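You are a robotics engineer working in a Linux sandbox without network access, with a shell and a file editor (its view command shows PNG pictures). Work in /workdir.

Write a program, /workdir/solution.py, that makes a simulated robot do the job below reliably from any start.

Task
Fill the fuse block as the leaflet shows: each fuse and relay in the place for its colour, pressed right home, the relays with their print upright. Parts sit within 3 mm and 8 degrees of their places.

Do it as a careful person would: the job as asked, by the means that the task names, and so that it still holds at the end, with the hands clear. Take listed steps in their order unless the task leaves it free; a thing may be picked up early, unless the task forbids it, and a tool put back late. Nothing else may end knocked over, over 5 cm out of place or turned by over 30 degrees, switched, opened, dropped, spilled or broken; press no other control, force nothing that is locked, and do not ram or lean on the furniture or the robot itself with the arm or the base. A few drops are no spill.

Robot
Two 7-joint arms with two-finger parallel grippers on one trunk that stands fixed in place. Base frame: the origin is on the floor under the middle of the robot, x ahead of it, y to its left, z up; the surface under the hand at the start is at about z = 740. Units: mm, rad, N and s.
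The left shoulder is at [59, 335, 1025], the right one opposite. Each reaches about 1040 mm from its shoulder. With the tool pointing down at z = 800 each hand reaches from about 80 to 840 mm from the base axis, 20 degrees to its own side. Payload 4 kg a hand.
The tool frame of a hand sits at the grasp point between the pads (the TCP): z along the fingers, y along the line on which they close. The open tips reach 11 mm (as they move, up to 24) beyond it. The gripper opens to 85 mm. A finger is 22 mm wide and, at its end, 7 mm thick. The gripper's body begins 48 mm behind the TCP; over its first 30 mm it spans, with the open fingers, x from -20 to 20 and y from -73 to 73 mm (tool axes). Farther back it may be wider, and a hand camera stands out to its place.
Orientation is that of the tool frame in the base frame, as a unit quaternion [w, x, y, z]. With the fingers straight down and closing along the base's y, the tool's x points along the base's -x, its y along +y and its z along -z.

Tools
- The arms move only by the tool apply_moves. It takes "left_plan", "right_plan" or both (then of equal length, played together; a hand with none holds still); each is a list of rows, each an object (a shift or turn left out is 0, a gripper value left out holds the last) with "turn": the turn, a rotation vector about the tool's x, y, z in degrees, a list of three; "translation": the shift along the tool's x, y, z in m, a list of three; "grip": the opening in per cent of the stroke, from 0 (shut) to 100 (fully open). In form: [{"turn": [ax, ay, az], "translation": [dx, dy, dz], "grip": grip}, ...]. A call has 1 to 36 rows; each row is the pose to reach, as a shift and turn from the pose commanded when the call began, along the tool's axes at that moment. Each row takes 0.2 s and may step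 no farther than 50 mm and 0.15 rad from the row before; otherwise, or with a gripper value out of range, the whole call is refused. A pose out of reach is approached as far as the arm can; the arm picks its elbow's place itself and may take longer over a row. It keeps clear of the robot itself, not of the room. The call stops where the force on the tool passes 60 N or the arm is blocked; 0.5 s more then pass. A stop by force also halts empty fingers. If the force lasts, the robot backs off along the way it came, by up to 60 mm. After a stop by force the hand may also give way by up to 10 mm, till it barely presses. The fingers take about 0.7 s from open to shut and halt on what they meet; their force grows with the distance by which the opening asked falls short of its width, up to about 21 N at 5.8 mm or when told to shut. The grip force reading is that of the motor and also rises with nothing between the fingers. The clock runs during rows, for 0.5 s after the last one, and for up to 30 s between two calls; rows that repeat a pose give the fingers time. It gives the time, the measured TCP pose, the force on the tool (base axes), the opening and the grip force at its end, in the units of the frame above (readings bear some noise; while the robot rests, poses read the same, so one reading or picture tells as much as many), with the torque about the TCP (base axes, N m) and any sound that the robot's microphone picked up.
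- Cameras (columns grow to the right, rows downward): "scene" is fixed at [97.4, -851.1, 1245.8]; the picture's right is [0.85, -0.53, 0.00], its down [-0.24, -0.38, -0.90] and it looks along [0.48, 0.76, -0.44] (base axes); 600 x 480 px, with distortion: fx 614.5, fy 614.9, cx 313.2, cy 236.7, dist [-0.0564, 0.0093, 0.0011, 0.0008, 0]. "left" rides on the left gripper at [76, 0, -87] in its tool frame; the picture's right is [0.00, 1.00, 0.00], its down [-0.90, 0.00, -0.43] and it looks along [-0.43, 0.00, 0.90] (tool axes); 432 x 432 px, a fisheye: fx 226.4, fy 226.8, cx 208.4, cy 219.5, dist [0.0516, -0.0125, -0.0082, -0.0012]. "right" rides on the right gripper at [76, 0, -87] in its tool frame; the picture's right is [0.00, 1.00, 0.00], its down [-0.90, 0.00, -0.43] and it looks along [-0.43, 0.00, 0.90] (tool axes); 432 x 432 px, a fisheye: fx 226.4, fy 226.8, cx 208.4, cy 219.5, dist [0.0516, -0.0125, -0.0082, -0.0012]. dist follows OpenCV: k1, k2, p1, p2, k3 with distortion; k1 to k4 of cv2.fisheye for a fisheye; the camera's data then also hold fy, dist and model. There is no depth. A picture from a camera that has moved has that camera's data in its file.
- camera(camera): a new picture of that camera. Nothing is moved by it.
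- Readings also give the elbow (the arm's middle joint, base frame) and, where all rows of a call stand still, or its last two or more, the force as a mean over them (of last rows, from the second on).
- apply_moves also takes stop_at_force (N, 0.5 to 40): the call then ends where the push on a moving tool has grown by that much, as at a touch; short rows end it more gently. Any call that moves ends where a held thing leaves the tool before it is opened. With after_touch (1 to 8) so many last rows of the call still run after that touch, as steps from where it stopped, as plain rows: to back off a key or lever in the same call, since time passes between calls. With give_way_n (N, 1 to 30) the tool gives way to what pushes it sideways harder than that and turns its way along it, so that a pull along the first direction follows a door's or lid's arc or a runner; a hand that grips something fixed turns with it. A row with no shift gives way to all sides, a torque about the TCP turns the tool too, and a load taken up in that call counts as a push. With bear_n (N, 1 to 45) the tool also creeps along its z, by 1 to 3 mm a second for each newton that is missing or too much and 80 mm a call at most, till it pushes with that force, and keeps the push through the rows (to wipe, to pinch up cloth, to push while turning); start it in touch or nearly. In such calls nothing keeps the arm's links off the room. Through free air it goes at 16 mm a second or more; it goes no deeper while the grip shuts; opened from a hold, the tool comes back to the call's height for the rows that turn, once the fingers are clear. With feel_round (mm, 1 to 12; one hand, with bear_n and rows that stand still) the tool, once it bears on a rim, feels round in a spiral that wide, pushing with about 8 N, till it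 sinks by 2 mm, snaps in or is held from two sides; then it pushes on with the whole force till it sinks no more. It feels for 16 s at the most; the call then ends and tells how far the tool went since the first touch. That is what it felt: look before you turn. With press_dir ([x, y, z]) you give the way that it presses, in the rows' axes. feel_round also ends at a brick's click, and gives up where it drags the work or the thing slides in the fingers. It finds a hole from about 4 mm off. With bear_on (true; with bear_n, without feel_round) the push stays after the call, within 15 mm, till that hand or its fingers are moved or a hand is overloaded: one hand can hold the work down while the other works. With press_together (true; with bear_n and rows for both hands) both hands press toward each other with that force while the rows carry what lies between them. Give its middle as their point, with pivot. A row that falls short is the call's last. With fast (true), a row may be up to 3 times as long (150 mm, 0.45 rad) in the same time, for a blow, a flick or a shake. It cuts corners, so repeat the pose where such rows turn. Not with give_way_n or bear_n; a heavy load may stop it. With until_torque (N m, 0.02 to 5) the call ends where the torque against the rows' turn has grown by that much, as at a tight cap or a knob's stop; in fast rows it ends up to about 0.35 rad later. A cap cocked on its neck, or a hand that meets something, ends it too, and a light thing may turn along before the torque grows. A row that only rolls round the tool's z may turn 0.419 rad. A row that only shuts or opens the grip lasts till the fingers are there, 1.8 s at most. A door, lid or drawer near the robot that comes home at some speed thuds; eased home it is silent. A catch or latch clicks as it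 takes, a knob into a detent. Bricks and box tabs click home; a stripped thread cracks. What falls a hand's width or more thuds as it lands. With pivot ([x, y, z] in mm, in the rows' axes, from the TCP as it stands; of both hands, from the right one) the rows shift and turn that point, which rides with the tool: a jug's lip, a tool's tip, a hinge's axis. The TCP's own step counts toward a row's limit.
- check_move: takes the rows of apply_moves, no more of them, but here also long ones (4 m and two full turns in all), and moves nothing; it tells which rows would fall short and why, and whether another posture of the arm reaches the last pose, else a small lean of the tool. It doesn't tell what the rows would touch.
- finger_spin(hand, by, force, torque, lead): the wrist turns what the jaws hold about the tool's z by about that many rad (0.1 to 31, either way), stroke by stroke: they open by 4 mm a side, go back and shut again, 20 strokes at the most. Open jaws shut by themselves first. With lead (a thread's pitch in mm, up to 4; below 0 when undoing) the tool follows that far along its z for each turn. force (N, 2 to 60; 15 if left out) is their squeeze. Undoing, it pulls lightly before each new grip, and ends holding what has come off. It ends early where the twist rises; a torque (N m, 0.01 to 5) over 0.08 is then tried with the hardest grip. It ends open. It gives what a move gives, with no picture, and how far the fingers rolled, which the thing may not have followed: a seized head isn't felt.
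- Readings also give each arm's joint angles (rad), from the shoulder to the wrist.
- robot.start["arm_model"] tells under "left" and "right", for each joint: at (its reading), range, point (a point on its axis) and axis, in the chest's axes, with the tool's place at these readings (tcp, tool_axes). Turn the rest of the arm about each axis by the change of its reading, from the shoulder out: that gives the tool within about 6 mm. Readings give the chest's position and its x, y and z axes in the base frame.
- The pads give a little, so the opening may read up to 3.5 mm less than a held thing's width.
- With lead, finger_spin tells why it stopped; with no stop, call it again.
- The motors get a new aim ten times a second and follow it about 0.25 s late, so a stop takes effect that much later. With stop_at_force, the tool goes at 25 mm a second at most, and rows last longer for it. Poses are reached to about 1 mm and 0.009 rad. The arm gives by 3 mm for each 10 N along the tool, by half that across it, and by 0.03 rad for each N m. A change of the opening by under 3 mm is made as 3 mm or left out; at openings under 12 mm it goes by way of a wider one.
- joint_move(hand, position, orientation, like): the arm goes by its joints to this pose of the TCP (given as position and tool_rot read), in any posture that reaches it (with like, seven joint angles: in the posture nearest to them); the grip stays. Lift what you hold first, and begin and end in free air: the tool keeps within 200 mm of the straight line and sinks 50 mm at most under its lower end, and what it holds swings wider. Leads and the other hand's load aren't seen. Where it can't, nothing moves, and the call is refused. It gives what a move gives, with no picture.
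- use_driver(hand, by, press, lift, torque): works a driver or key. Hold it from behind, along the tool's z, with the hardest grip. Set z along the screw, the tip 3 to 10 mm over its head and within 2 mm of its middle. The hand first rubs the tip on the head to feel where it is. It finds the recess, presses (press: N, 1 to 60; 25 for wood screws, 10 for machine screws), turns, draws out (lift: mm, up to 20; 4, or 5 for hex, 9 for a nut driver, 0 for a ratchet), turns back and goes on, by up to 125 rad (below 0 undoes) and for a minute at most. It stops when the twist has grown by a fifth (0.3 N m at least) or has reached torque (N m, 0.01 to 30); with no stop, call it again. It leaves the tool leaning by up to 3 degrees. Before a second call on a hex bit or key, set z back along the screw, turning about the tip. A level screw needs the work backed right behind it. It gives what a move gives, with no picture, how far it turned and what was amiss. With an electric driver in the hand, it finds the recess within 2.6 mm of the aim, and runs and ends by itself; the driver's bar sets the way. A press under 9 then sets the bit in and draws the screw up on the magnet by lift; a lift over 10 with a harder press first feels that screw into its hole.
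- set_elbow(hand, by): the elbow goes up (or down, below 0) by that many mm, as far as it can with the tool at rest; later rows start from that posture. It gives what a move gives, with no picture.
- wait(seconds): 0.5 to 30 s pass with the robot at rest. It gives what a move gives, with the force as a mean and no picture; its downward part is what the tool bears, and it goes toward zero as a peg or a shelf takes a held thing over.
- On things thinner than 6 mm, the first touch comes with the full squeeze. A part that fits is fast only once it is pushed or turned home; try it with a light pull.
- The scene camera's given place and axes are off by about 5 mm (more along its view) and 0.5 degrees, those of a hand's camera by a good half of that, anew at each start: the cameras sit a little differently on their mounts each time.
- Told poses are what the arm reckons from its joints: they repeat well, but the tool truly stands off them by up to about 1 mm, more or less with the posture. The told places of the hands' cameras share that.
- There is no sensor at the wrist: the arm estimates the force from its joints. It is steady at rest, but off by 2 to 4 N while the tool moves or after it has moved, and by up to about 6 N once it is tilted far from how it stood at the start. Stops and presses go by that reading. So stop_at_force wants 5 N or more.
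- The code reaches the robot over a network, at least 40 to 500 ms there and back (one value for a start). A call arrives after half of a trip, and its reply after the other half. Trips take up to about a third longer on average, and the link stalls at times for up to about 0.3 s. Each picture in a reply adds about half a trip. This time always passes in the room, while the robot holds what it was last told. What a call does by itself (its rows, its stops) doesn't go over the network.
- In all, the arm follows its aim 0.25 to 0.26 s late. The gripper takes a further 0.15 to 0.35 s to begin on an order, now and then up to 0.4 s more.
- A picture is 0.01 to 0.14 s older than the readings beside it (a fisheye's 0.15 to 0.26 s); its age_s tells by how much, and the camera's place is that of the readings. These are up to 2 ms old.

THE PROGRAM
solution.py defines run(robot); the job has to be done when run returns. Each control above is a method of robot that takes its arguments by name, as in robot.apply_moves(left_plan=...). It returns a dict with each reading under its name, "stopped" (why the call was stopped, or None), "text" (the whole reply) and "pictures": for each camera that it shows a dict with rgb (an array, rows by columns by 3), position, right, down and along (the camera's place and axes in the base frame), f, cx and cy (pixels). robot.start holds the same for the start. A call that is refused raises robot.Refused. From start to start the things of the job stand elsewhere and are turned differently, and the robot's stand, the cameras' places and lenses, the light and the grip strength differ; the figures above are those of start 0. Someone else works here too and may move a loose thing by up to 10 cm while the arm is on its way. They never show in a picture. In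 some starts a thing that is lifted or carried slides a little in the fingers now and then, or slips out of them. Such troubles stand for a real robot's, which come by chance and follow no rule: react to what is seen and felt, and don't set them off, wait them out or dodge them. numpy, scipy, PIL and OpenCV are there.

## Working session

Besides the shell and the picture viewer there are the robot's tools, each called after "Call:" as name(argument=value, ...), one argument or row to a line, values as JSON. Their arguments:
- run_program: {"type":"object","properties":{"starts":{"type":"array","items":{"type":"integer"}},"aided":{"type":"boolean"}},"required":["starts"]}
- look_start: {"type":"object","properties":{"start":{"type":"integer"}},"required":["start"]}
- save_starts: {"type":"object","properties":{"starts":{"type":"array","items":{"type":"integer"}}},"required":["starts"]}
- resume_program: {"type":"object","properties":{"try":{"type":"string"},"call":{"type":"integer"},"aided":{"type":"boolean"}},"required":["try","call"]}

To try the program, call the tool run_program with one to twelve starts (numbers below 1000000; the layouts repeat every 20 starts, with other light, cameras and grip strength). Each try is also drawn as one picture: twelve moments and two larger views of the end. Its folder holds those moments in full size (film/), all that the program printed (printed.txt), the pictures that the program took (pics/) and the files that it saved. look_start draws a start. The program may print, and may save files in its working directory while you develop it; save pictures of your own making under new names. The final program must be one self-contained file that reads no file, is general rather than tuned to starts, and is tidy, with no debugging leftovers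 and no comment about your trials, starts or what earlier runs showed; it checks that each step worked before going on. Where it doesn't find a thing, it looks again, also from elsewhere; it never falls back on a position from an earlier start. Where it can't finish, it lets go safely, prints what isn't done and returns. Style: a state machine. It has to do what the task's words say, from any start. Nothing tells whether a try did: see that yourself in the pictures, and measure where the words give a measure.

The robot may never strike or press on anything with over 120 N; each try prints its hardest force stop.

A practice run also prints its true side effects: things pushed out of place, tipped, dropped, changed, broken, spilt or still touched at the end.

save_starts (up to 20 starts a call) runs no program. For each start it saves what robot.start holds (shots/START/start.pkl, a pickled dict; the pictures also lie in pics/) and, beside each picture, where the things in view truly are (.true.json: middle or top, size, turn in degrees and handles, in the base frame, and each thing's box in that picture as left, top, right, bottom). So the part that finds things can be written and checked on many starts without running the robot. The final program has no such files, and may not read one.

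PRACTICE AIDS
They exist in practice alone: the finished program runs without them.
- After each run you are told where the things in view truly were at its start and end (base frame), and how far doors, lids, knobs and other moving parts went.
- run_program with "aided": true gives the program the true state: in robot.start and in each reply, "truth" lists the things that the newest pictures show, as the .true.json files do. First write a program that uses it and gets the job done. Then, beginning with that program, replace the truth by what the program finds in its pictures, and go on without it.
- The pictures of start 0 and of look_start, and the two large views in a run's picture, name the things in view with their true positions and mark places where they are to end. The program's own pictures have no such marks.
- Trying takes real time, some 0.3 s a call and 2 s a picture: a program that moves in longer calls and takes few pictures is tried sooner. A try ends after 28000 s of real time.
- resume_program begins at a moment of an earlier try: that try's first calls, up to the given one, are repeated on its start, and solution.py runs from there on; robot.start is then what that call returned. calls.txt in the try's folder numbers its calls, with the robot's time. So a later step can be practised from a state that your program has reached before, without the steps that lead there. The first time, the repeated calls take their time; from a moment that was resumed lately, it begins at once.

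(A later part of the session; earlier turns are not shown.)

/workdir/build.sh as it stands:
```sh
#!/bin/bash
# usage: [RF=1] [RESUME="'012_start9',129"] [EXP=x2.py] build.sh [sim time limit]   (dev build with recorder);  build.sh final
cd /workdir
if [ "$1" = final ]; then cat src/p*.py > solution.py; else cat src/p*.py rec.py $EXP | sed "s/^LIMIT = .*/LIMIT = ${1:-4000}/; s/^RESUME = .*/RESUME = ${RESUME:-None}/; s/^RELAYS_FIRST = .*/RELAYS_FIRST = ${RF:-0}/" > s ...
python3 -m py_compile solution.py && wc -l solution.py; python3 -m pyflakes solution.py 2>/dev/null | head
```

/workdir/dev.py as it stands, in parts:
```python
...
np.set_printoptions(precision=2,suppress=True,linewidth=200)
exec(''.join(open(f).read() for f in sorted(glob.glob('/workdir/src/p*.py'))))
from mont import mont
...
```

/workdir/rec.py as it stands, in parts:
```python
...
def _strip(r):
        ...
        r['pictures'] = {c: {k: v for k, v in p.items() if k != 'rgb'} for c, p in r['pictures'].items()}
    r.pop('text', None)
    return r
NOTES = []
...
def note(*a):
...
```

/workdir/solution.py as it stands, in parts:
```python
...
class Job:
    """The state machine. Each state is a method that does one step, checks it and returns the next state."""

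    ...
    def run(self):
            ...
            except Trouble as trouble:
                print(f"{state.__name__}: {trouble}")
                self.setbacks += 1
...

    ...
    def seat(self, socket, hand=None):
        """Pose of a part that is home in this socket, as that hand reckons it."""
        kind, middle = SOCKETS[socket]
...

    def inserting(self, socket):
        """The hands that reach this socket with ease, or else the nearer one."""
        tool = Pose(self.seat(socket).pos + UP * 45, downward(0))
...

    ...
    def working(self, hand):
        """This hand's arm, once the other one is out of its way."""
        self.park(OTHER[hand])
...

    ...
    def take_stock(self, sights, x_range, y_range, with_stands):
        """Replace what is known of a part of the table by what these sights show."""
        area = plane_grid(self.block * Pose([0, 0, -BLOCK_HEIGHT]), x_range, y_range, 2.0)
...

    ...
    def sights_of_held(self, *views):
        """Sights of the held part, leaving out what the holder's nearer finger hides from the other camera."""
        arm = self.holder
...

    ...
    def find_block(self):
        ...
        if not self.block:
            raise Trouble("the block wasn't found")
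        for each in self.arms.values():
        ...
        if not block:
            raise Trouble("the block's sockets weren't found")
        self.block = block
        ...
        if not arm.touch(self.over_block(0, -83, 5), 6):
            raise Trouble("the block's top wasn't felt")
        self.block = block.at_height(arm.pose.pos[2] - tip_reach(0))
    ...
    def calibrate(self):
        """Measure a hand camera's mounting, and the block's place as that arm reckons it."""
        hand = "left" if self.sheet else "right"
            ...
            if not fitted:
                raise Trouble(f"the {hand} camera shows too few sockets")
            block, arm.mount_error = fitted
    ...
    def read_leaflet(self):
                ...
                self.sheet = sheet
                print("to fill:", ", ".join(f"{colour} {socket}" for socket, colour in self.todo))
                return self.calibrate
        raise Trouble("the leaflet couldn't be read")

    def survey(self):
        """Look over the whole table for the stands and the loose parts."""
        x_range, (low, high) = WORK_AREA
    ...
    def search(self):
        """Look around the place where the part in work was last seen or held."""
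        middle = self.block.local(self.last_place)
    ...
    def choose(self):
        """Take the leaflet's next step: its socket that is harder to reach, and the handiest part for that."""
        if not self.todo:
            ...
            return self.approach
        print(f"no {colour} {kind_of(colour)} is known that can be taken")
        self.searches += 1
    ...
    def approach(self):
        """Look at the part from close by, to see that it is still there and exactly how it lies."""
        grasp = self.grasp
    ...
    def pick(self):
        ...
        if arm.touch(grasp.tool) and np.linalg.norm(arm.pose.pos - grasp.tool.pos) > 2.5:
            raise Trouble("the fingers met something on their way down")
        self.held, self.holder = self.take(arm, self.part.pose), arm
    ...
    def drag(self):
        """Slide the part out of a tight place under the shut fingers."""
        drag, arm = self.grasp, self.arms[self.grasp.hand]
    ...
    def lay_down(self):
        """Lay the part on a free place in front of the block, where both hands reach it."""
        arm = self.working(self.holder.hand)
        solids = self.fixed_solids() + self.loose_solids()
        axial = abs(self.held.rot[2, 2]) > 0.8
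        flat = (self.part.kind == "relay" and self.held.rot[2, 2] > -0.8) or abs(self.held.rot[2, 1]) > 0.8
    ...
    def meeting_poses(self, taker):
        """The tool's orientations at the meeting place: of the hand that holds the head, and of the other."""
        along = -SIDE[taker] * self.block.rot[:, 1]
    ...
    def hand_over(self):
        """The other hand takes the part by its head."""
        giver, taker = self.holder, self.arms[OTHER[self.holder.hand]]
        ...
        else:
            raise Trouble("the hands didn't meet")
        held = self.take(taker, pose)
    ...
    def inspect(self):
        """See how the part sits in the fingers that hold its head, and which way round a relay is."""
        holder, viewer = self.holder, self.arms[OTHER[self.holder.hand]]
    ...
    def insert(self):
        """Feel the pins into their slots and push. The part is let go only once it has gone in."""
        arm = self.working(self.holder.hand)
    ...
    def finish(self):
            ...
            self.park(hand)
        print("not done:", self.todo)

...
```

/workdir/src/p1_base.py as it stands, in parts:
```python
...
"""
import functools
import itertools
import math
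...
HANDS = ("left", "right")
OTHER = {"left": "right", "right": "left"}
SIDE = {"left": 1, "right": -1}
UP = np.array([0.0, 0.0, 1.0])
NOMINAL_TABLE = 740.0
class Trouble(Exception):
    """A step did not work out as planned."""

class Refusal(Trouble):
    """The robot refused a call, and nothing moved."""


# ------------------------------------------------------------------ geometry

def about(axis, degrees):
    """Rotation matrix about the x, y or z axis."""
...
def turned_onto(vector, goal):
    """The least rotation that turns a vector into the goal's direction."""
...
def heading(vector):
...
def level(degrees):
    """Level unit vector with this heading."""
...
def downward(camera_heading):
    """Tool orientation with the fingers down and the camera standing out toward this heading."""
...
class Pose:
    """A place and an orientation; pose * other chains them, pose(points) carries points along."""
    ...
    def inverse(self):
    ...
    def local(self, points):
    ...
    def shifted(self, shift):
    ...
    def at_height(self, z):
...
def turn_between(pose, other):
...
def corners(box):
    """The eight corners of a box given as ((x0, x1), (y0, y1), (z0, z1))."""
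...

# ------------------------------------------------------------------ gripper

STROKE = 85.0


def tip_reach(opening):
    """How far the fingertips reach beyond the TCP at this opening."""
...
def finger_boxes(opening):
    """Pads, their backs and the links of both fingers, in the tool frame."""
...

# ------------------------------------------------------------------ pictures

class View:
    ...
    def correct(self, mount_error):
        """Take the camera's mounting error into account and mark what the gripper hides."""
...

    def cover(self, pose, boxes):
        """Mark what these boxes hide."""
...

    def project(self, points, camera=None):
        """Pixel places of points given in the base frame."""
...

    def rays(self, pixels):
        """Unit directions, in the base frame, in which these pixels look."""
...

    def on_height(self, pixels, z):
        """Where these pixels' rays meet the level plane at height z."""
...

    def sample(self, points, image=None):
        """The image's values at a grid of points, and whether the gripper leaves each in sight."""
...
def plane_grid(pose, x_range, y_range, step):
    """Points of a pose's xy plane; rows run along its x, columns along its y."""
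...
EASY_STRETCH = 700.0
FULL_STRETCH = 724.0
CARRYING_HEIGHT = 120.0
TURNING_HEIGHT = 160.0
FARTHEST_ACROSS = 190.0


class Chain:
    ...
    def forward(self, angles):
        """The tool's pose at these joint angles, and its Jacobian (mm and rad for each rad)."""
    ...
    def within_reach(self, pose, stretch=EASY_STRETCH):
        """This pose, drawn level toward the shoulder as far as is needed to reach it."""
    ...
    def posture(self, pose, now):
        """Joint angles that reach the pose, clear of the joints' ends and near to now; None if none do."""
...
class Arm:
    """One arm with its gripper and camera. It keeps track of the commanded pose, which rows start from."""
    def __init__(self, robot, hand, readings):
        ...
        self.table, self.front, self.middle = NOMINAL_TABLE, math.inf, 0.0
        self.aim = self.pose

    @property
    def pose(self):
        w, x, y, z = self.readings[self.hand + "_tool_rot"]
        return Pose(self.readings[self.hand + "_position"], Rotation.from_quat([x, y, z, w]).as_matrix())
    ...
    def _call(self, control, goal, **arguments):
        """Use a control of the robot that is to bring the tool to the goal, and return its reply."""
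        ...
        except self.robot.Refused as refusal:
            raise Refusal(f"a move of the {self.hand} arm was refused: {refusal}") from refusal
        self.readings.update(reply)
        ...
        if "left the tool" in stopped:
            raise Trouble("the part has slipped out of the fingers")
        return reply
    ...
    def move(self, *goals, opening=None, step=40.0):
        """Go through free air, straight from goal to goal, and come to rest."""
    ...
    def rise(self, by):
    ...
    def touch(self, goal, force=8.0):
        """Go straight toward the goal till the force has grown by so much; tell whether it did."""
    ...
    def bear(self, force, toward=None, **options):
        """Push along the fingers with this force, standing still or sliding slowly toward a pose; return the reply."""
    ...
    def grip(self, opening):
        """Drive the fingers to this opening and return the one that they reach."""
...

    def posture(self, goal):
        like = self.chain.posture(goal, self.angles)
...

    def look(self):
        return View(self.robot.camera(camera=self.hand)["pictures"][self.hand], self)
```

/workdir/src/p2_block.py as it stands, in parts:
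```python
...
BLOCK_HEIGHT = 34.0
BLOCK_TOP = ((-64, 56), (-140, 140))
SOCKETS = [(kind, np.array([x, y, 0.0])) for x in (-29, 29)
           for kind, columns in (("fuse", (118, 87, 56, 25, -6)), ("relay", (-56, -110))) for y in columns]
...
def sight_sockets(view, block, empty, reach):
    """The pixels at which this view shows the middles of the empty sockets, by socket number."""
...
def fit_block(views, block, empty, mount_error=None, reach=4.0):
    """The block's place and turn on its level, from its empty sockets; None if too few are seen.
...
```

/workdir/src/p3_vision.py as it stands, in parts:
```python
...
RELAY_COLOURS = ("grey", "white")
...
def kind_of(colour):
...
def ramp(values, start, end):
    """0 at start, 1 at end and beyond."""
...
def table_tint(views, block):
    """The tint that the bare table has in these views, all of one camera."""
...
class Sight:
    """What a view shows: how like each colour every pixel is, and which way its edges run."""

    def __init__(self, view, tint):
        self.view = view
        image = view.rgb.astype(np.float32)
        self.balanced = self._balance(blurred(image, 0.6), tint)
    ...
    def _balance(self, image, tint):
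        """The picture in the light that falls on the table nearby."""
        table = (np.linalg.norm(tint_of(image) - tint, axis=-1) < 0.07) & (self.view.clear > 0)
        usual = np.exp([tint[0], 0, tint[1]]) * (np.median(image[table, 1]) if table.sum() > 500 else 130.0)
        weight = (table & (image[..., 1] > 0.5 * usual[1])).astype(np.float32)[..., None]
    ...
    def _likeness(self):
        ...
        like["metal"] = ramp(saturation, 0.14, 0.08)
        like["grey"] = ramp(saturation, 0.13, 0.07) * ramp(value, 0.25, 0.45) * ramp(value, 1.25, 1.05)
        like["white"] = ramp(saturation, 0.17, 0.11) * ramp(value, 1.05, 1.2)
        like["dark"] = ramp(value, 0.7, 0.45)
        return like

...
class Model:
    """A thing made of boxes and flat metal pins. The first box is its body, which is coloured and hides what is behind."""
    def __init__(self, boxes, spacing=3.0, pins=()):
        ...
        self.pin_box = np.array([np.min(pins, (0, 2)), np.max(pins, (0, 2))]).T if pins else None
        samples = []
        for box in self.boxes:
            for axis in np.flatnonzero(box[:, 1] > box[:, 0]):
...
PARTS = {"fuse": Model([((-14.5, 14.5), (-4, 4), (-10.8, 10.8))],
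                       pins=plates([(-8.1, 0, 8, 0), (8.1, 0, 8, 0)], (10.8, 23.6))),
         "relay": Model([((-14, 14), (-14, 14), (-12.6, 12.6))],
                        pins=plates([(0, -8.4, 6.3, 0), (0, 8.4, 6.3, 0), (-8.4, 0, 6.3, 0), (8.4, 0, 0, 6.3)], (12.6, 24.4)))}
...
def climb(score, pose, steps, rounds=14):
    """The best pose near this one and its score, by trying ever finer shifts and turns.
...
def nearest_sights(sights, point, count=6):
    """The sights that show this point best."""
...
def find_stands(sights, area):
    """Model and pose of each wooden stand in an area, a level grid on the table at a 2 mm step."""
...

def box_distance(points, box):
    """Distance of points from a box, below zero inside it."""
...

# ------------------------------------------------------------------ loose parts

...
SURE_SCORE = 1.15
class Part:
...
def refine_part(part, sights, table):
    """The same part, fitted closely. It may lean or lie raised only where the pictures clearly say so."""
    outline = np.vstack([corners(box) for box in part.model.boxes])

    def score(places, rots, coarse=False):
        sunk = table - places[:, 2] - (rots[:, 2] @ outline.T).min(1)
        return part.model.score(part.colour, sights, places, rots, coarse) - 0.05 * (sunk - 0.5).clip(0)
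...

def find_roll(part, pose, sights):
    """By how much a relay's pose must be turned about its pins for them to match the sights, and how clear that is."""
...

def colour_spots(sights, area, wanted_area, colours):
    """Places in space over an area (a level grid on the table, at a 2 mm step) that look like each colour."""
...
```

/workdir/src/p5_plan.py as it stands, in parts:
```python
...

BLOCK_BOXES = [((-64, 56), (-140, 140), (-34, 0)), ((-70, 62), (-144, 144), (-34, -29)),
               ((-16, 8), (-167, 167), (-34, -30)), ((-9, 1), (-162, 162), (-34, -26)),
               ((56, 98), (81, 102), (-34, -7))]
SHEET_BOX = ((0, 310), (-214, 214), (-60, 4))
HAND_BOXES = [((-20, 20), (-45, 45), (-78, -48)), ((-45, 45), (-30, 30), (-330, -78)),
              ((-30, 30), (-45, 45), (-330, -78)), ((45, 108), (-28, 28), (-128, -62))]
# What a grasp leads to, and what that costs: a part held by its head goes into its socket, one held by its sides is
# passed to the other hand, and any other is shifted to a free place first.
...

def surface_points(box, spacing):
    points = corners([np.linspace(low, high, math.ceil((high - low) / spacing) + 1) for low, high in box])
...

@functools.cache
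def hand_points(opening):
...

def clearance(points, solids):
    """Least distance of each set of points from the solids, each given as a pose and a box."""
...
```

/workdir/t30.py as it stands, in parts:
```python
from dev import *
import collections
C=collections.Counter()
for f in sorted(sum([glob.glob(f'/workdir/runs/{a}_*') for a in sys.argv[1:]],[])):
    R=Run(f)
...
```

```bash
cd /workdir && cp -r src src_014 && python3 - <<'E'
import re
def sub(f,a,b,n=1):
    s=open(f).read(); assert s.count(a)>=1,(f,a); assert n!=1 or s.count(a)==1,(f,a,s.count(a)); open(f,'w').write(s.replace(a,b))
def cut(f,a,b):
    s=open(f).read(); i=s.index(a); k=s.index(b,i); open(f,'w').write(s[:i]+s[k:]); return s[i:k]
p1,p3,p5='src/p1_base.py','src/p3_vision.py','src/p5_plan.py'
bd=cut(p3,'def box_distance','# ------------------------------------------------------------------ loose parts')
sp=cut(p5,'def surface_points','@functools.cache')
hp=cut(p5,'@functools.cache','def clearance')
hb=cut(p5,'HAND_BOXES = ','# What a grasp')
sub(p1,'# ------------------------------------------------------------------ gripper\n\nSTROKE = 85.0\n',bd+sp+'# ------------------------------------------------------------------ gripper\n\nSTROKE = 85.0\n'+hb)
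sub(p1,'# ------------------------------------------------------------------ pictures',hp+'# ------------------------------------------------------------------ pictures')
sub(p1,'CARRYING_HEIGHT = 120.0\nTURNING_HEIGHT = 160.0\nFARTHEST_ACROSS = 190.0\n','FARTHEST_ACROSS = 190.0\nTALLEST_THING = 59.0\n')
sub(p1,'''        self.aim = self.pose

    @property
    def pose''','''        self.aim = self.pose
        self.load = None

    @property
    def pose''')
s=open(p1).read(); i=s.index('    def posture(self, goal):'); k=s.index('    def look(self)')
s=s[:i]+'''    def posture(self, goal, near=None):
        like = self.chain.posture(goal, self.angles if near is None else near)
        if like is None:
            raise Trouble(f"the {self.hand} arm has no posture for {np.round(goal.pos)}")
        return like

    def headroom(self, pose):
        """How far over the tallest things on the table the hand and its load are, with the tool at this pose."""
        points = [hand_points(0), hand_points(round(self.opening))] + ([] if self.load is None else [self.load])
        return pose(np.vstack(points))[:, 2].min() - self.table - TALLEST_THING

    def raised(self, pose):
        """This pose, raised into free air. A load is carried low, so that it can't fall far."""
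        wanted = 37 if self.load is None else 14
        return self.chain.within_reach(pose.shifted(UP * max(0, wanted - self.headroom(pose))), FULL_STRETCH)

    def go(self, goal, opening=None):
        """Go to a pose by way of the free air over the things on the table and in front of the leaflet.

        A shift is made in straight lines; a turn or a change of posture is made by the joints.
        """
        def way_out(pose):
            return [self.raised(pose), self.raised(pose.shifted([min(0, self.front - pose.pos[0]), 0, 0]))]

        leaving, coming = way_out(self.aim), way_out(goal)[::-1]
        if turn_between(self.aim, goal) > 20 or np.abs(self.posture(goal) - self.angles)[[2, 4, 6]].max() > 1.3:
            if np.linalg.norm(leaving[-1].pos - self.aim.pos) > 3:
                self.move(*leaving)
            self.travel(coming[0])
            leaving = []
        elif np.linalg.norm(goal.pos - self.aim.pos) < 20:
            leaving = coming = []
        if np.linalg.norm(self.aim.pos - goal.pos) > 0.5 or (opening is not None and abs(opening - self.opening) > 3):
            self.move(*leaving, *coming, goal, opening=opening)

    def travel(self, goal, near=None, splits=3):
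        """Go by the joints to a pose in free air; in shorter legs where the tool would sag or swing wide."""
        like = self.posture(goal, near)
        way = [self.chain.forward(angles)[0] for angles in np.linspace(self.angles, like, 13)]
        places = np.array([pose.pos for pose in way])
        swing = places - np.linspace(places[0], places[-1], len(way))
        if splits and (min(self.headroom(pose) for pose in way) < (15 if self.load is None else 6)
                       or swing[:, 2].min() < -30 or np.linalg.norm(swing, axis=1).max() > 110
                       or places[:, 0].max() > max(self.front, *places[[0, -1], 0]) + 15):
            halfway = Pose((places[0] + places[-1]) / 2 - UP * swing[:, 2].min() / 4, way[6].rot)
            self.travel(self.raised(halfway), (self.angles + like) / 2, splits - 1)
            self.travel(goal, like, splits - 1)
            return
        x, y, z, w = Rotation.from_matrix(goal.rot).as_quat().tolist()
        reply = self._call(self.robot.joint_move, goal, hand=self.hand, position=goal.pos.tolist(),
                           orientation=[w, x, y, z], like=like.tolist())
        if reply["stopped"]:
            raise Trouble(f"the {self.hand} arm was stopped: {reply['stopped']}")

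'''+s[k:]
open(p1,'w').write(s)
sub(p1,'''class Refusal(Trouble):
    """The robot refused a call, and nothing moved."""


''','')
sub(p1,'raise Refusal(f"a move','raise Trouble(f"a move')
E
grep -n "Refusal\|CARRYING\|TURNING" src/*.py rec.py; sed -n 95,150p src/p1_base.py
```

```text
src/p6_job.py:83:        if self.block.local(arm.aim.pos)[1] * SIDE[hand] < 380 or arm.aim.pos[2] < self.table + CARRYING_HEIGHT - 5:
src/p6_job.py:441:            if arm.pose.pos[2] < self.table + CARRYING_HEIGHT - 5:
        """Moved along and turned about its own axes by six numbers (mm, degrees)."""
        return self * Pose(step[:3], from_rotvec(np.radians(step[3:])))


def turn_between(pose, other):
    return math.degrees(np.linalg.norm(to_rotvec(pose.rot.T @ other.rot)))


def corners(box):
    """The eight corners of a box given as ((x0, x1), (y0, y1), (z0, z1))."""
    return np.array(list(itertools.product(*box)), float)


def box_distance(points, box):
    """Distance of points from a box, below zero inside it."""
    box = np.asarray(box, float)
    beyond = np.abs(points - box.mean(1)) - np.ptp(box, 1) / 2
    return np.linalg.norm(beyond.clip(0), axis=-1) + beyond.max(-1).clip(None, 0)


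def surface_points(box, spacing):
    points = corners([np.linspace(low, high, math.ceil((high - low) / spacing) + 1) for low, high in box])
    return points[box_distance(points, box) > -0.01]


# ------------------------------------------------------------------ gripper

STROKE = 85.0
HAND_BOXES = [((-20, 20), (-45, 45), (-78, -48)), ((-45, 45), (-30, 30), (-330, -78)),
              ((-30, 30), (-45, 45), (-330, -78)), ((45, 108), (-28, 28), (-128, -62))]


def tip_reach(opening):
    """How far the fingertips reach beyond the TCP at this opening."""
    return math.sqrt(57.2 ** 2 - (opening / 2 - 5.3) ** 2) - 33.3


def finger_boxes(opening):
    """Pads, their backs and the links of both fingers, in the tool frame."""
    half, tip = opening / 2, tip_reach(opening)
    one = [((-11, 11), (half, half + 7.5), (tip - 38, tip)),
           ((-8, 8), (half, half + 14), (tip - 38, tip - 5)),
           ((-19, 19), (half - 1, half + 18), (tip - 50, tip - 38)),
           ((-14, 14), (half, half + 34), (tip - 56, tip - 38))]
    return one + [(x, (-y[1], -y[0]), z) for x, y, z in one]


@functools.cache
def hand_points(opening):
    """Points on the hand's surface in the tool frame, closest together on the fingertips."""
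    boxes = finger_boxes(opening) + HAND_BOXES
    fine, coarse = (np.vstack([surface_points(box, spacing) for box in some])
                    for some, spacing in ((boxes[:8], 4.0), (boxes, 20.0)))
    return np.vstack([fine[fine[:, 2] > tip_reach(opening) - 9.5], coarse])
```

```bash
cd /workdir && cat > ed.py <<'E'
def sub(f,a,b):
    s=open(f).read(); assert s.count(a)==1,(f,a,s.count(a)); open(f,'w').write(s.replace(a,b))
def between(f,a,b,new):
    s=open(f).read(); i=s.index(a); k=s.index(b,i) if b else len(s); open(f,'w').write(s[:i]+new+s[k:]); return s[i:k]
p1,p2,p3,p4,p5,p6=['/workdir/src/'+n for n in 'p1_base.py p2_block.py p3_vision.py p4_leaflet.py p5_plan.py p6_job.py'.split()]
E
python3 - <<'E'
from ed import *
between(p1,'    def cover(self, pose, boxes):','    def project(self','''    def silhouette(self, points):
        """Mask of the pixels within the outline of these points."""
        mask = np.zeros_like(self.clear)
        cv2.fillConvexPoly(mask, cv2.convexHull(np.round(self.project(points)).astype(np.int32)), 1)
        return cv2.dilate(mask, np.ones((5, 5), np.uint8)) > 0

    def cover(self, pose, boxes):
        """Mark what these boxes hide."""
        for box in boxes:
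            self.clear[self.silhouette(pose(corners([(low, (low + high) / 2, high) for low, high in box])))] = 0

''')
between(p1,'    def on_height(self','    def sample(self','')
between(p1,'    def rays(self','    def sample(self','')
sub(p2,'BLOCK_TOP = ((-64, 56), (-140, 140))\n','''BLOCK_BOXES = [((-64, 56), (-140, 140), (-34, 0)), ((-70, 62), (-144, 144), (-34, -29)),
               ((-16, 8), (-167, 167), (-34, -30)), ((-9, 1), (-162, 162), (-34, -26)),
               ((56, 98), (81, 102), (-34, -7))]
''')
between(p5,'BLOCK_BOXES = ','SHEET_BOX','')
sub(p3,'''    def __init__(self, view, tint):
        self.view = view
''','''    def __init__(self, view, tint, block):
        self.view = view
        self.on_block = view.silhouette(block(surface_points(BLOCK_BOXES[0], 30.0)))
''')
sub(p3,"< 0.07) & (self.view.clear > 0)\n","< 0.07) & (self.view.clear > 0) & ~self.on_block\n")
sub(p3,'''ramp(saturation, 0.13, 0.07) * ramp(value, 0.25, 0.45) * ramp(value, 1.25, 1.05)''','''(ramp(saturation, 0.13, 0.07) * ramp(value, 1.3, 1.1)
                        * ramp(value - np.float32(0.3) * self.on_block, 0.25, 0.45))''')
sub(p3,'''        like["dark"] = ramp(value, 0.7, 0.45)\n''','')
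sub(p3,'''        samples = []
        for box in self.boxes:''','''        self.outline = np.vstack([corners(box) for box in self.boxes])
        samples = []
        for box in self.boxes:''')
sub(p3,'''    outline = np.vstack([corners(box) for box in part.model.boxes])

    def score(places, rots, coarse=False):
        sunk = table - places[:, 2] - (rots[:, 2] @ outline.T).min(1)''','''    def score(places, rots, coarse=False):
        sunk = table - places[:, 2] - (rots[:, 2] @ part.model.outline.T).min(1)''')
between(p3,'def find_roll','def colour_spots','''def find_roll(part, pose, sights, doubt):
    """By how much a relay's pose must be turned about its pins for them to match the sights.

    The pose as given is put at a disadvantage by the doubt.
    """
    scores = [climb(lambda places, rots: part.model.score(part.colour, sights, places, rots),
                    pose * Pose(rot=about("z", roll)), np.eye(6)[:3], 6)[1] for roll in range(0, 360, 90)]
    note("rolls", np.round(np.array(scores) * 100))
    return 90 * int(np.argmax(np.subtract(scores, (doubt, 0, 0, 0))))


def is_seated(part, sight, block, socket):
    """Whether the sight shows the part's body in its place, and not the empty socket."""
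    body = Model([part.model.body])
    _, score = climb(lambda places, rots: body.score(part.colour, [sight], places, rots), part.pose, np.eye(6)[:2], 6)
    note("seated", socket, round(score, 2))
    return score > 0.75 and not sight_sockets(sight.view, block, [socket], 4)


def relay_colour(part, sights):
    """Grey or white, by how bright the relay's upper face is against the table."""
    face = plane_grid(Pose(part.pose.pos + UP * 13), (-8, 8), (-8, 8), 4.0)
    values = [np.median(sight.pick(sight.balanced, sight.view.project(face)).mean(-1)) for sight in sights]
    return "white" if np.median(values) > 1.24 else "grey"


def find_parts(sights, area, wanted_area, counts, table, doubted):
    """What looks like loose parts in an area, with the colours to be counted. At doubted places it scores less."""
    found = []
    for colour, place, _ in sorted(colour_spots(sights, area, wanted_area, list(counts)), key=lambda spot: -spot[2]):
        seeing = nearest_sights(sights, place)
        sure = [part for part in found if part.score > SURE_SCORE]
        if (len(seeing) >= 2 and sum(part.colour == colour for part in sure) < counts[colour]
                and all(box_distance(part.pose.local(place), part.model.body) > 3 for part in sure)):
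            part = fit_part(colour, seeing, place, table)
            part.score -= 0.3 * sum(math.dist(part.pose.pos[:2], other[:2]) < 15 for other in doubted)
            if part.kind == "relay" and all(each in counts for each in RELAY_COLOURS):
                part.colour = relay_colour(part, seeing)
            found.append(part)
    return found


def best_parts(candidates, counts):
    """The most convincing of these parts: one at each place, and of each colour no more than its count."""
    parts = []
    for part in sorted(candidates, key=lambda part: -part.score):
        if (part.score > LEAST_SCORE[part.kind]
                and sum(other.colour == part.colour for other in parts) < counts[part.colour]
                and all(np.linalg.norm(other.pose.pos - part.pose.pos) > 9 for other in parts)):
            parts.append(part)
    return parts


''')
sub(p1,'import functools\n','import collections\nimport functools\n')
E
grep -n "on_height\|\.rays(\|BLOCK_TOP\|\"dark\"" src/*.py
cat > src/p6_job.py <<'E'


# ------------------------------------------------------------------ the job

# Places in the block's frame.
MEETING = np.array([-115.0, 0.0, 28.0])
WORK_AREA = ((-236, 230), (-490, 610))
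TABLE_AREA = ((-238, 290), (-496, 660))
MEETING_SLOPE = 30.0
SEAT_HEIGHT = {"fuse": 10.2, "relay": 12.6}
PIN_LENGTH = 12.5
PUSH = 25.0
# Where the pins are set down beside their slots' reckoned place, at one attempt after another.
AIMS = [(0, 0, 0), (0, 0, 0), (3.5, 0, 0), (-3.5, 0, 0), (0, 3.5, 0), (0, -3.5, 0)]
MOST_SETBACKS = 14
MOST_SURVEYS = 3
MOST_STEPS = 700


class Job:
    """The state machine. Each state is a method that does one step, checks it and returns the next state."""

    def __init__(self, robot):
        readings = dict(robot.start)
        self.arms = {hand: Arm(robot, hand, readings) for hand in HANDS}
        self.block = self.sheet = self.block_views = None
        self.blocks, self.tints = {}, {}
        self.offsets = {hand: np.zeros(3) for hand in HANDS}
        self.todo, self.filled = [], {}
        self.parts, self.stands, self.doubted = [], [], []
        self.socket = self.part = self.grasp = None
        self.holder = self.held = self.last_place = None
        self.setbacks = self.misses = self.surveys = 0
        self.pressed = False

    def run(self):
        state = self.find_block
        for _ in range(MOST_STEPS):
            try:
                state = state()
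            except Trouble as trouble:
                print(f"{state.__name__}: {trouble}")
                self.setbacks += 1
                state = self.recover
            if not state or self.setbacks > MOST_SETBACKS:
                break
        self.finish()

    # ---- what is known

    @property
    def table(self):
        return self.block.pos[2] - BLOCK_HEIGHT

    def over_block(self, x, y, z, camera_heading=0):
        return self.block * Pose([x, y, z], downward(camera_heading))

    def seat(self, socket, hand=None):
        """Pose of a part that is home in this socket, as that hand reckons it."""
        kind, middle = SOCKETS[socket]
        return self.blocks.get(hand, self.block) * Pose(middle + UP * SEAT_HEIGHT[kind], PINS_DOWN)

    def inserting(self, socket):
        """The hands that reach this socket with ease, or else the nearer one."""
        tool = Pose(self.seat(socket).pos + UP * 45, downward(0))
        stretch = {hand: arm.chain.stretch(tool) for hand, arm in self.arms.items()}
        return [hand for hand in HANDS if stretch[hand] <= max(EASY_STRETCH + 8, min(stretch.values()))]

    def fixed_solids(self):
        seated = [Part(colour, self.seat(socket)) for socket, colour in self.filled.items()]
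        return ([(self.block, box) for box in BLOCK_BOXES] + [(self.sheet, SHEET_BOX)]
                + [(pose, model.body) for model, pose in self.stands] + solids_of(seated))

    def loose_solids(self, but=None):
        return solids_of(part for part in self.parts if part is not but)

    def best_grasp(self, part):
        """The cheapest way to get this part on its way to the socket in work; None if there is none."""
        fixed, loose = self.fixed_solids(), self.loose_solids(but=part)
        grasps = plan_grasps(part, self.arms, self.inserting(self.socket), fixed + loose, self.table)
        return min(grasps, key=lambda grasp: grasp.cost, default=None) or plan_drag(
            part, self.arms, fixed, loose, lambda place: box_distance(self.block.local(place)[:2], WORK_AREA) < -35)

    def meeting_rots(self, taker):
        """The tool's orientations at the meeting place: of the hand that holds the head, and of the other."""
        ahead = self.block.rot[:, 0]
        along = self.block.rot @ about("x", SIDE[taker] * MEETING_SLOPE) @ (0, -SIDE[taker], 0)
        down = SIDE[taker] * np.cross(ahead, along)
        return np.array([ahead, np.cross(along, ahead), along]).T, np.array([along, np.cross(down, along), down]).T

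    def tick_off(self):
        """Count the socket in work as filled and return the next state."""
        self.todo.remove((self.socket, self.part.colour))
        self.filled[self.socket] = self.part.colour
        self.setbacks = self.misses = self.surveys = 0
        self.pressed = False
        return self.choose

    # ---- looking

    def view_from(self, arm, pose, opening=STROKE):
        arm.go(arm.chain.within_reach(pose, FULL_STRETCH), opening)
        return arm.look()

    def sight(self, view):
        return Sight(view, self.tints[view.hand], self.block)

    def sights_of_held(self, *views):
        """Sights of the held part, leaving out what the holder's nearer finger hides from the other camera."""
        arm = self.holder
        if arm.opening < 4:
            raise Trouble("the part has slipped out of the fingers")
        for view in views:
            if view.hand != arm.hand:
                nearer = np.sign(arm.pose.local(view.camera.pos)[1])
                view.cover(arm.pose, [box for box in finger_boxes(arm.opening) if nearer * sum(box[1]) > 0])
        return [self.sight(view) for view in views]

    def look_over(self, hand, x_range, y_range):
        """Sights that cover a part of the table, given in the block's frame. They vary with each new attempt."""
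        def spread(low, high):
            return np.linspace(low, high, math.ceil(abs(high - low) / 140) + 1)

        arm, sights = self.working(hand), []
        height = 100 - 15 * ((self.surveys + self.setbacks // 2) % 2)
        for index, y in enumerate(spread(*np.add(y_range, (60, -60))[::SIDE[hand]])):
            beside_leaflet = abs(y - self.block.local(self.sheet.pos)[1]) > 320
            xs = spread(*np.clip(np.add(x_range, (35, -170)), -200, 120 if beside_leaflet else 60))
            sights += [self.sight(self.view_from(arm, self.over_block(x, y, height))) for x in xs[::(-1) ** index]]
        return sights

    def take_stock(self, sights, ranges, with_stands):
        """Replace what is known of a part of the table by what these sights show."""
        area = plane_grid(self.block * Pose([0, 0, -BLOCK_HEIGHT]), *ranges, 2.0)
        if with_stands:
            self.stands = find_stands(sights, area)
        wanted = box_distance(self.sheet.local(area), SHEET_BOX) > 0
        for socket in self.filled:
            wanted &= box_distance(self.seat(socket).local(area) * (1, 1, 0), PARTS[SOCKETS[socket][0]].body) > 4
        counts = collections.Counter(colour for _, colour in self.todo)
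        found = [part for part in find_parts(sights, area, wanted, counts, self.table, self.doubted)
                 if all(np.linalg.norm(part.pose.pos - self.seat(socket).pos) > 8 for socket in self.filled)]
        elsewhere = [part for part in self.parts if box_distance(self.block.local(part.pose.pos)[:2], ranges) > -10]
        self.parts = best_parts(found + elsewhere, counts)

    # ---- handling

    def park(self, hand):
        arm = self.arms[hand]
        spot = self.over_block(-130, 410 * SIDE[hand], 110)
        if self.block.local(arm.aim.pos)[1] * SIDE[hand] < 380 or arm.headroom(arm.aim) < 30:
            arm.go(Pose(spot.pos, arm.aim.rot) if arm.aim.rot[2, 2] < -0.8 else spot)

    def working(self, hand):
        """This hand's arm, once the other one is out of its way."""
        self.park(OTHER[hand])
        return self.arms[hand]

    def take(self, arm, pose):
        """Shut the fingers on the part, which is at this pose, and check that they hold it. Return its pose in the tool."""
        held = arm.pose.inverse() * pose
        across = int(np.argmax(np.abs(held.rot[1])))
        if abs(arm.grip(0) - self.part.size[across]) > 3.5:
            self.doubted.append(pose.pos)
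            raise Trouble(f"the fingers shut to {arm.opening} mm on the {self.part}")
        square = turned_onto(held.rot[:, across], [0, np.sign(held.rot[1, across]), 0])
        return Pose(held.pos * (1, 0, 1), square @ held.rot)

    def hold(self, arm, held):
        """Note that this arm holds the part, at this pose in its tool's frame."""
        self.holder, self.held = arm, held
        arm.load = held(self.part.model.outline)

    def let_go(self):
        arm, self.holder = self.holder, None
        arm.load = None
        arm.grip(arm.opening + 9)

    def push_home(self):
        """Press on the part in the socket in work with the shut fingers; tell whether it is felt right home."""
        arm = self.working(self.inserting(self.socket)[0])
        top = self.seat(self.socket, arm.hand).pos + UP * self.part.size[2] / 2
        tool = Pose(top + UP * tip_reach(0), self.block.rot @ downward(0))
        self.last_place = top
        arm.go(tool.shifted(UP * 25), opening=0)
        if arm.touch(tool.shifted(-UP * 4), 6) and arm.pose.pos[2] < tool.pos[2] + 8:
            arm.bear(PUSH + 7)
        proud = arm.pose.pos[2] - tool.pos[2]
        arm.rise(60)
        note("pressed", proud)
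        return abs(proud) < 2.4

    # ---- states

    def find_block(self):
        """Find the block in the pictures, then feel the height of its top."""
        arm = self.arms["right"]
        block = find_block([each.look() for each in self.arms.values()], NOMINAL_TABLE)
        for x, y in ((430, -100), (430, 40), (430, -300), (320, -100)):
            if block:
                break
            block = find_block([self.view_from(arm, Pose([x, y, NOMINAL_TABLE + 220], downward(0)))], NOMINAL_TABLE)
        if not block:
            raise Trouble("the block wasn't found")
        self.block = block
        for each in self.arms.values():
            each.front, each.middle = block.pos[0] + 45, block.pos[1]
        views = [self.view_from(self.working("right"), self.over_block(-60, -30, 140 - 20 * (self.setbacks % 3)))]
        rough = find_block(views, NOMINAL_TABLE)
        block = rough and fit_block(views, rough, range(len(SOCKETS)), reach=6)
        if not block:
            raise Trouble("the block's sockets weren't found")
        self.block = block
        arm.go(self.over_block(0, -83, 50), opening=0)
        if not arm.touch(self.over_block(0, -83, 5), 6):
            raise Trouble("the block's top wasn't felt")
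        self.block = block.at_height(arm.pose.pos[2] - tip_reach(0))
        for each in self.arms.values():
            each.table = self.table
        arm.rise(40)
        return self.calibrate

    def calibrate(self):
        """Measure a hand camera's mounting, and the block's place as that arm reckons it."""
        hand = "left" if self.sheet else "right"
        arm, side = self.working(hand), SIDE[hand]
        poses = [(-60, 60 * side, 70, 0), (-60, -10 * side, 130, 0),
                 (0, 100 * side, 140, -90 * side), (0, 130 * side, 80, -90 * side), (-10, 30 * side, 75, -90 * side)]
        views = [self.view_from(arm, self.over_block(*pose).shifted([-12 * (self.setbacks % 3), 0, 0])) for pose in poses]
        block = self.block
        for reach in (12, 3):
            fitted = fit_block(views, block, range(len(SOCKETS)), arm.mount_error, reach)
            if not fitted:
                raise Trouble(f"the {hand} camera shows too few sockets")
            block, arm.mount_error = fitted
            for view in views:
                view.correct(arm.mount_error)
        self.block = self.blocks[hand] = block
        self.tints[hand] = table_tint(views, block)
        self.block_views = views
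        return self.survey if self.sheet else self.read_leaflet

    def read_leaflet(self):
        """Read which colour goes into which socket, and in what order."""
        arm, views = self.arms["right"], list(self.block_views)
        sheet = find_leaflet(views, self.block)
        middle = self.block.local(sheet.pos)[1] if sheet else 0.0
        for x, ys in ((90, (60, -70, -200)), (70, (-260, -130, 0, 130))):
            tilted = about("y", -35) @ downward(90)
            views += [self.view_from(arm, self.block * Pose([x, middle + y, 150], tilted)) for y in ys]
            sheet = find_leaflet(views[2:], self.block)
            todo = sheet and read_leaflet(views[5:], sheet)
            if todo:
                self.sheet, self.todo = sheet, todo
                print("to fill:", ", ".join(f"{socket} {colour}" for socket, colour in todo))
                return self.calibrate
        raise Trouble("the leaflet couldn't be read")

    def survey(self):
        """Look over the whole table for the stands and the loose parts."""
        x_range, (low, high) = ranges = TABLE_AREA if self.surveys > 1 else WORK_AREA
        sights = self.look_over("left", x_range, (30, high - 60)) + self.look_over("right", x_range, (low, 20))
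        self.take_stock(sights, ranges, with_stands=True)
        return self.choose

    def search(self):
        """Look around the place where the part in work was last seen or held."""
        middle = self.block.local(self.last_place)
        ranges = [np.clip(middle[axis] + np.array([-140, 140]), *TABLE_AREA[axis]) for axis in (0, 1)]
        hand = min(HANDS, key=lambda hand: self.arms[hand].chain.stretch(Pose(self.last_place, downward(0))))
        self.take_stock(self.look_over(hand, *ranges), ranges, with_stands=False)
        return self.choose

    def choose(self):
        """Take the leaflet's next step: its socket that is harder to reach, and the handiest part for that."""
        if not self.todo:
            return self.check_all
        colour = self.todo[0][1]
        sockets = [socket for socket, wanted in self.todo if wanted == colour]
        parts = [part for part in self.parts if part.colour == colour]
        for socket, part in itertools.product(sockets, parts):
            in_slots = part.pins[2] < -0.9 and np.linalg.norm(part.pose.pos - self.seat(socket).pos - 2 * UP) < 6
            if in_slots and not self.pressed:
                self.socket, self.part = socket, part
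                self.parts.remove(part)
                return self.press
        self.socket = min(sockets, key=lambda socket: len(self.inserting(socket)))
        options = [(grasp, part) for part in parts if (grasp := self.best_grasp(part))]
        if options:
            self.grasp, self.part = min(options, key=lambda option: option[0].cost + (option[1].score < SURE_SCORE))
            return self.approach
        print(f"no {colour} {kind_of(colour)} is known that can be taken")
        if self.surveys:
            self.doubted = []
        self.surveys += 1
        return self.survey if self.surveys <= MOST_SURVEYS else None

    def approach(self):
        """Look at the part from close by, to see that it is still there and exactly how it lies."""
        grasp = self.grasp
        self.last_place = self.part.pose.pos
        arm = self.working(grasp.hand)
        above = grasp.tool.shifted(UP * 50)
        solids = self.fixed_solids() + self.loose_solids(but=self.part)
        aside = [above.shifted(UP * 8 + 55 * level(heading(above.rot[:, 0]) + turn)) for turn in (180, 135, -135, 90, -90)]
        first = next((pose for pose in aside if clearance(pose(hand_points(grasp.opening)), solids) > 6
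                      and arm.chain.stretch(pose) < FULL_STRETCH), above.shifted(UP * 40))
        sights = [self.sight(self.view_from(arm, first, grasp.opening))]
        arm.move(above)
        sights.append(self.sight(arm.look()))
        part = confirm_part(self.part, sights, self.table)
        if not part:
            self.doubted.append(self.last_place)
            raise Trouble(f"the {self.part} isn't where it was")
        self.parts[self.parts.index(self.part)] = part
        self.part, self.grasp = part, self.best_grasp(part)
        if not self.grasp:
            raise Trouble(f"there is no room to take the {part}")
        if self.grasp.hand != grasp.hand or np.linalg.norm(self.grasp.tool.pos - grasp.tool.pos) > 25:
            return self.approach
        start = self.grasp.tool.shifted(-40 * self.grasp.tool.rot[:, 2])
        (arm.move if turn_between(arm.aim, start) < 20 else arm.go)(start, opening=self.grasp.opening)
        return self.drag if self.grasp.use == "drag" else self.pick

    def pick(self):
        """Go down over the part, grip it and lift it."""
        grasp, arm = self.grasp, self.arms[self.grasp.hand]
        if arm.touch(grasp.tool) and np.linalg.norm(arm.pose.pos - grasp.tool.pos) > 2.5:
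            raise Trouble("the fingers met something on their way down")
        self.hold(arm, self.take(arm, self.part.pose))
        self.parts.remove(self.part)
        arm.move(grasp.tool.shifted(-45 * grasp.tool.rot[:, 2]), step=20)
        if grasp.use == "insert":
            return self.show if self.part.kind == "relay" else self.insert
        return self.hand_over if grasp.use == "pass" else self.lay_down

    def drag(self):
        """Slide the part out of a tight place under the shut fingers."""
        drag, arm = self.grasp, self.arms[self.grasp.hand]
        if not arm.touch(drag.tool.shifted(-UP * 6), 6):
            self.doubted.append(self.part.pose.pos)
            raise Trouble(f"the {self.part} wasn't felt")
        if arm.pose.pos[2] > drag.tool.pos[2] + 4:
            raise Trouble("the fingers met something on their way down")
        shift = drag.toward.pos - drag.tool.pos
        arm.bear(10, arm.aim.shifted(shift))
        arm.rise(55)
        self.part.pose = self.part.pose.shifted(shift)
        return self.choose

    def lay_down(self):
        """Lay the part on a free place in front of the block, where both hands reach it.

        A part that would be left on its edge or on its head is tilted, so that it comes to lie flat.
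        """
        arm = self.working(self.holder.hand)
        pins_down = self.held.rot[2, 2]
        upright = pins_down > -0.8 if self.part.kind == "relay" else abs(self.held.rot[2, 1]) > 0.8
        rot = downward(180 * (self.held.rot[0, 2] < -0.8))
        if not upright:
            rot = rot @ (about("x", 30) if self.part.kind == "fuse" else about("y", -55))
        lowest = (np.vstack([self.held(self.part.model.outline), hand_points(round(arm.opening) + 9)]) @ rot[2]).min()
        spots = plane_grid(self.block * Pose([0, 0, -BLOCK_HEIGHT]), (-160, -100), (-160, 160), 10.0).reshape(-1, 3)
        rooms = clearance(spots[:, None] + UP * 4, self.fixed_solids() + self.loose_solids())
        stretch = np.array([max(each.chain.stretch(Pose(spot + UP * 60, downward(0))) for each in self.arms.values())
                            for spot in spots])
        distance = np.linalg.norm(spots - self.block(MEETING), axis=1)
        spot = spots[np.argmax(rooms - 0.5 * (stretch - 660).clip(0) - 0.05 * distance)]
        tool = Pose(spot - (rot @ self.held.pos) * (1, 1, 0) - UP * lowest, rot)
        arm.go(tool.shifted(UP * 30))
        arm.touch(tool.shifted(UP * 0.5), 6)
        self.part.pose, self.last_place = arm.pose * self.held, spot
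        self.let_go()
        arm.rise(50)
        if not upright or abs(pins_down) > 0.3:
            return self.search
        self.parts.append(self.part)
        return self.choose

    def hand_over(self):
        """The other hand takes the part by its head."""
        giver, taker = self.working(self.holder.hand), self.arms[OTHER[self.holder.hand]]
        taker_rot, giver_rot = self.meeting_rots(taker.hand)
        self.last_place = meeting = self.block(MEETING)
        width = self.part.size[1]
        giver.go(Pose(meeting - giver_rot @ self.held.pos, giver_rot))
        taker.go(Pose(meeting - 220 * taker_rot[:, 2], taker_rot))
        taker.move(Pose(meeting - 75 * taker_rot[:, 2], taker_rot), opening=width + 14)
        self.hold(giver, fit_held(self.part, giver.pose, self.held, self.sights_of_held(taker.look(), giver.look())))
        pose = giver.pose * self.held
        if pose.rot[:, 2] @ taker_rot[:, 2] < math.cos(math.radians(18)):
            return self.lay_down
        rot = turned_onto(taker_rot[:, 2], pose.rot[:, 2]) @ taker_rot
        tool = Pose(pose.pos + rot[:, 2] * (HEAD_DEPTH - tip_reach(width)), rot)
        for aside in (0, 2.5, -2.5):
            goal = tool.shifted(aside * rot[:, 0])
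            taker.move(goal.shifted(-26 * rot[:, 2]))
            if not taker.touch(goal, 7) or np.linalg.norm(taker.pose.pos - goal.pos) < 2:
                break
        else:
            raise Trouble("the hands didn't meet")
        held = self.take(taker, pose)
        self.let_go()
        self.hold(taker, held)
        giver.move(giver.aim.shifted(-35 * giver_rot[:, 2]), step=25)
        return self.inspect

    def show(self):
        """Hold the part out under the other hand's camera."""
        holder, viewer = self.working(self.holder.hand), self.arms[OTHER[self.holder.hand]]
        holder_rot, viewer_rot = self.meeting_rots(holder.hand)
        self.last_place = meeting = self.block(MEETING)
        holder.go(Pose(meeting - holder_rot @ self.held.pos, holder_rot))
        viewer.go(Pose(meeting - 60 * viewer_rot[:, 2] + (0, 130 * SIDE[viewer.hand], 20), viewer_rot))
        viewer.move(Pose(meeting - 60 * viewer_rot[:, 2], viewer_rot), opening=45)
        return self.inspect

    def inspect(self):
        """See how the part sits in the fingers that hold its head, and which way round a relay is."""
        holder, viewer = self.holder, self.arms[OTHER[self.holder.hand]]
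        first = viewer.look()
        viewer.move(viewer.aim * Pose([40, 0, 25]))
        sights = self.sights_of_held(first, viewer.look())
        held = fit_held(self.part, holder.pose, self.held, sights)
        if self.part.kind == "relay":
            roll = find_roll(self.part, holder.pose * held, sights, 0.06 * (self.misses % 3))
            held = held * Pose(rot=about("z", roll))
        self.hold(holder, held)
        return self.insert if held.rot[2, 2] > math.cos(math.radians(20)) else self.lay_down

    def insert(self):
        """Feel the pins into their slots and push. The part is let go only once it has gone in."""
        arm = self.working(self.holder.hand)
        if self.part.kind == "fuse" and self.held.rot[0, 0] < 0:
            self.hold(arm, self.held * Pose(rot=about("z", 180)))
        seat = self.seat(self.socket, arm.hand)
        home = seat.shifted(self.offsets[arm.hand]) * self.held.inverse()
        start = home.shifted(UP * (PIN_LENGTH + 4) + AIMS[self.misses % len(AIMS)])
        self.last_place, self.pressed = seat.pos, False
        arm.go(start.shifted(UP * 22))
        arm.move(start, step=15)
        snapped = "snap" in arm.bear(PUSH, feel_round=4).get("heard", "")
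        if snapped:
            self.offsets[arm.hand] += 0.5 * (arm.pose.pos - home.pos) * (1, 1, 0)
        elif arm.pose.pos[2] > home.pos[2] + 7:
            print(f"the {self.part} didn't go into its socket")
            self.misses += 1
            self.setbacks += 1
            arm.rise(45)
            return self.show if self.misses % 3 else self.lay_down
        self.let_go()
        arm.rise(55)
        return self.verify if snapped else self.press

    def verify(self):
        """See that the part that has snapped home stands in its socket; in doubt, feel for it."""
        arm = min(self.arms.values(), key=lambda arm: np.linalg.norm(arm.pose.pos - self.last_place))
        self.part.pose = self.seat(self.socket, arm.hand)
        seated = is_seated(self.part, self.sight(arm.look()), self.blocks[arm.hand], self.socket)
        return self.tick_off() if seated else self.press

    def press(self):
        """Press the part right home."""
        self.pressed = True
        if not self.push_home():
            raise Trouble(f"the {self.part} isn't home")
        return self.tick_off()

    def check_all(self):
        """Look over the filled block once more, and feel for each part that isn't plainly seen in its socket."""
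        sights = [self.sight(self.view_from(self.working(hand), self.over_block(-70, y, 75)))
                  for hand, y in (("left", 87), ("left", 10), ("right", -83))]
        for socket, colour in list(self.filled.items()):
            sight = min(sights, key=lambda sight: np.linalg.norm(sight.view.camera.pos - self.seat(socket).pos))
            self.socket, self.part = socket, Part(colour, self.seat(socket, sight.view.hand))
            if not is_seated(self.part, sight, self.blocks[sight.view.hand], socket) and not self.push_home():
                self.todo.append((socket, self.filled.pop(socket)))
                raise Trouble(f"the {self.part} is no longer home")
        return None

    def recover(self):
        """Free the hands, put down what is held, and look again."""
        if self.holder and self.holder.grip(0) < 4:
            self.last_place = self.holder.pose.at_height(self.table).pos
            self.let_go()
        for arm in sorted(self.arms.values(), key=lambda arm: arm is self.holder):
            if arm.headroom(arm.pose) < 10:
                if arm is not self.holder and arm.squeeze > 10:
                    arm.grip(arm.opening + 9)
                arm.aim = arm.pose
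                arm.move(arm.aim * Pose([0, 0, -55]), step=20)
        if len(self.blocks) < 2:
            return self.find_block
        if self.holder:
            return self.lay_down
        if not self.todo:
            return self.check_all
        return self.survey if self.setbacks % 4 == 0 or self.last_place is None else self.search

    def finish(self):
        """Put down what is still held, take the hands clear and tell what isn't done."""
        steps = [self.lay_down] if self.holder else []
        steps += [functools.partial(self.park, hand) for hand in HANDS if self.block]
        for step in steps:
            try:
                step()
            except Trouble as trouble:
                print(f"finish: {trouble}")
        if not self.sheet:
            print("not done: the block and its leaflet weren't made out, so nothing is filled")
        elif self.todo:
            print("not done:", ", ".join(f"the {colour} {kind_of(colour)} of socket {socket}" for socket, colour in self.todo))
        else:
            print("done: every socket is filled")


def run(robot):
    Job(robot).run()
E
python3 - <<'E'
from ed import *
sub(p1,'''    @property
    def angles(self):''','''    @property
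    def squeeze(self):
        return self.readings[self.hand + "_finger_force"]

    @property
    def angles(self):''')
sub(p3,'''    @property
    def pins(self):''','''    def __str__(self):
        return f"{self.colour} {self.kind}"

    @property
    def pins(self):''')
sub('rec.py',"    r.pop('text', None)\n","    if 'went since' not in r.get('text', ''): r.pop('text', None)\n")
sub('dev.py',"exec(''.join(","def note(*a): pass\nexec(''.join(")
E
./build.sh 2500
```

```text
1845 solution.py
```

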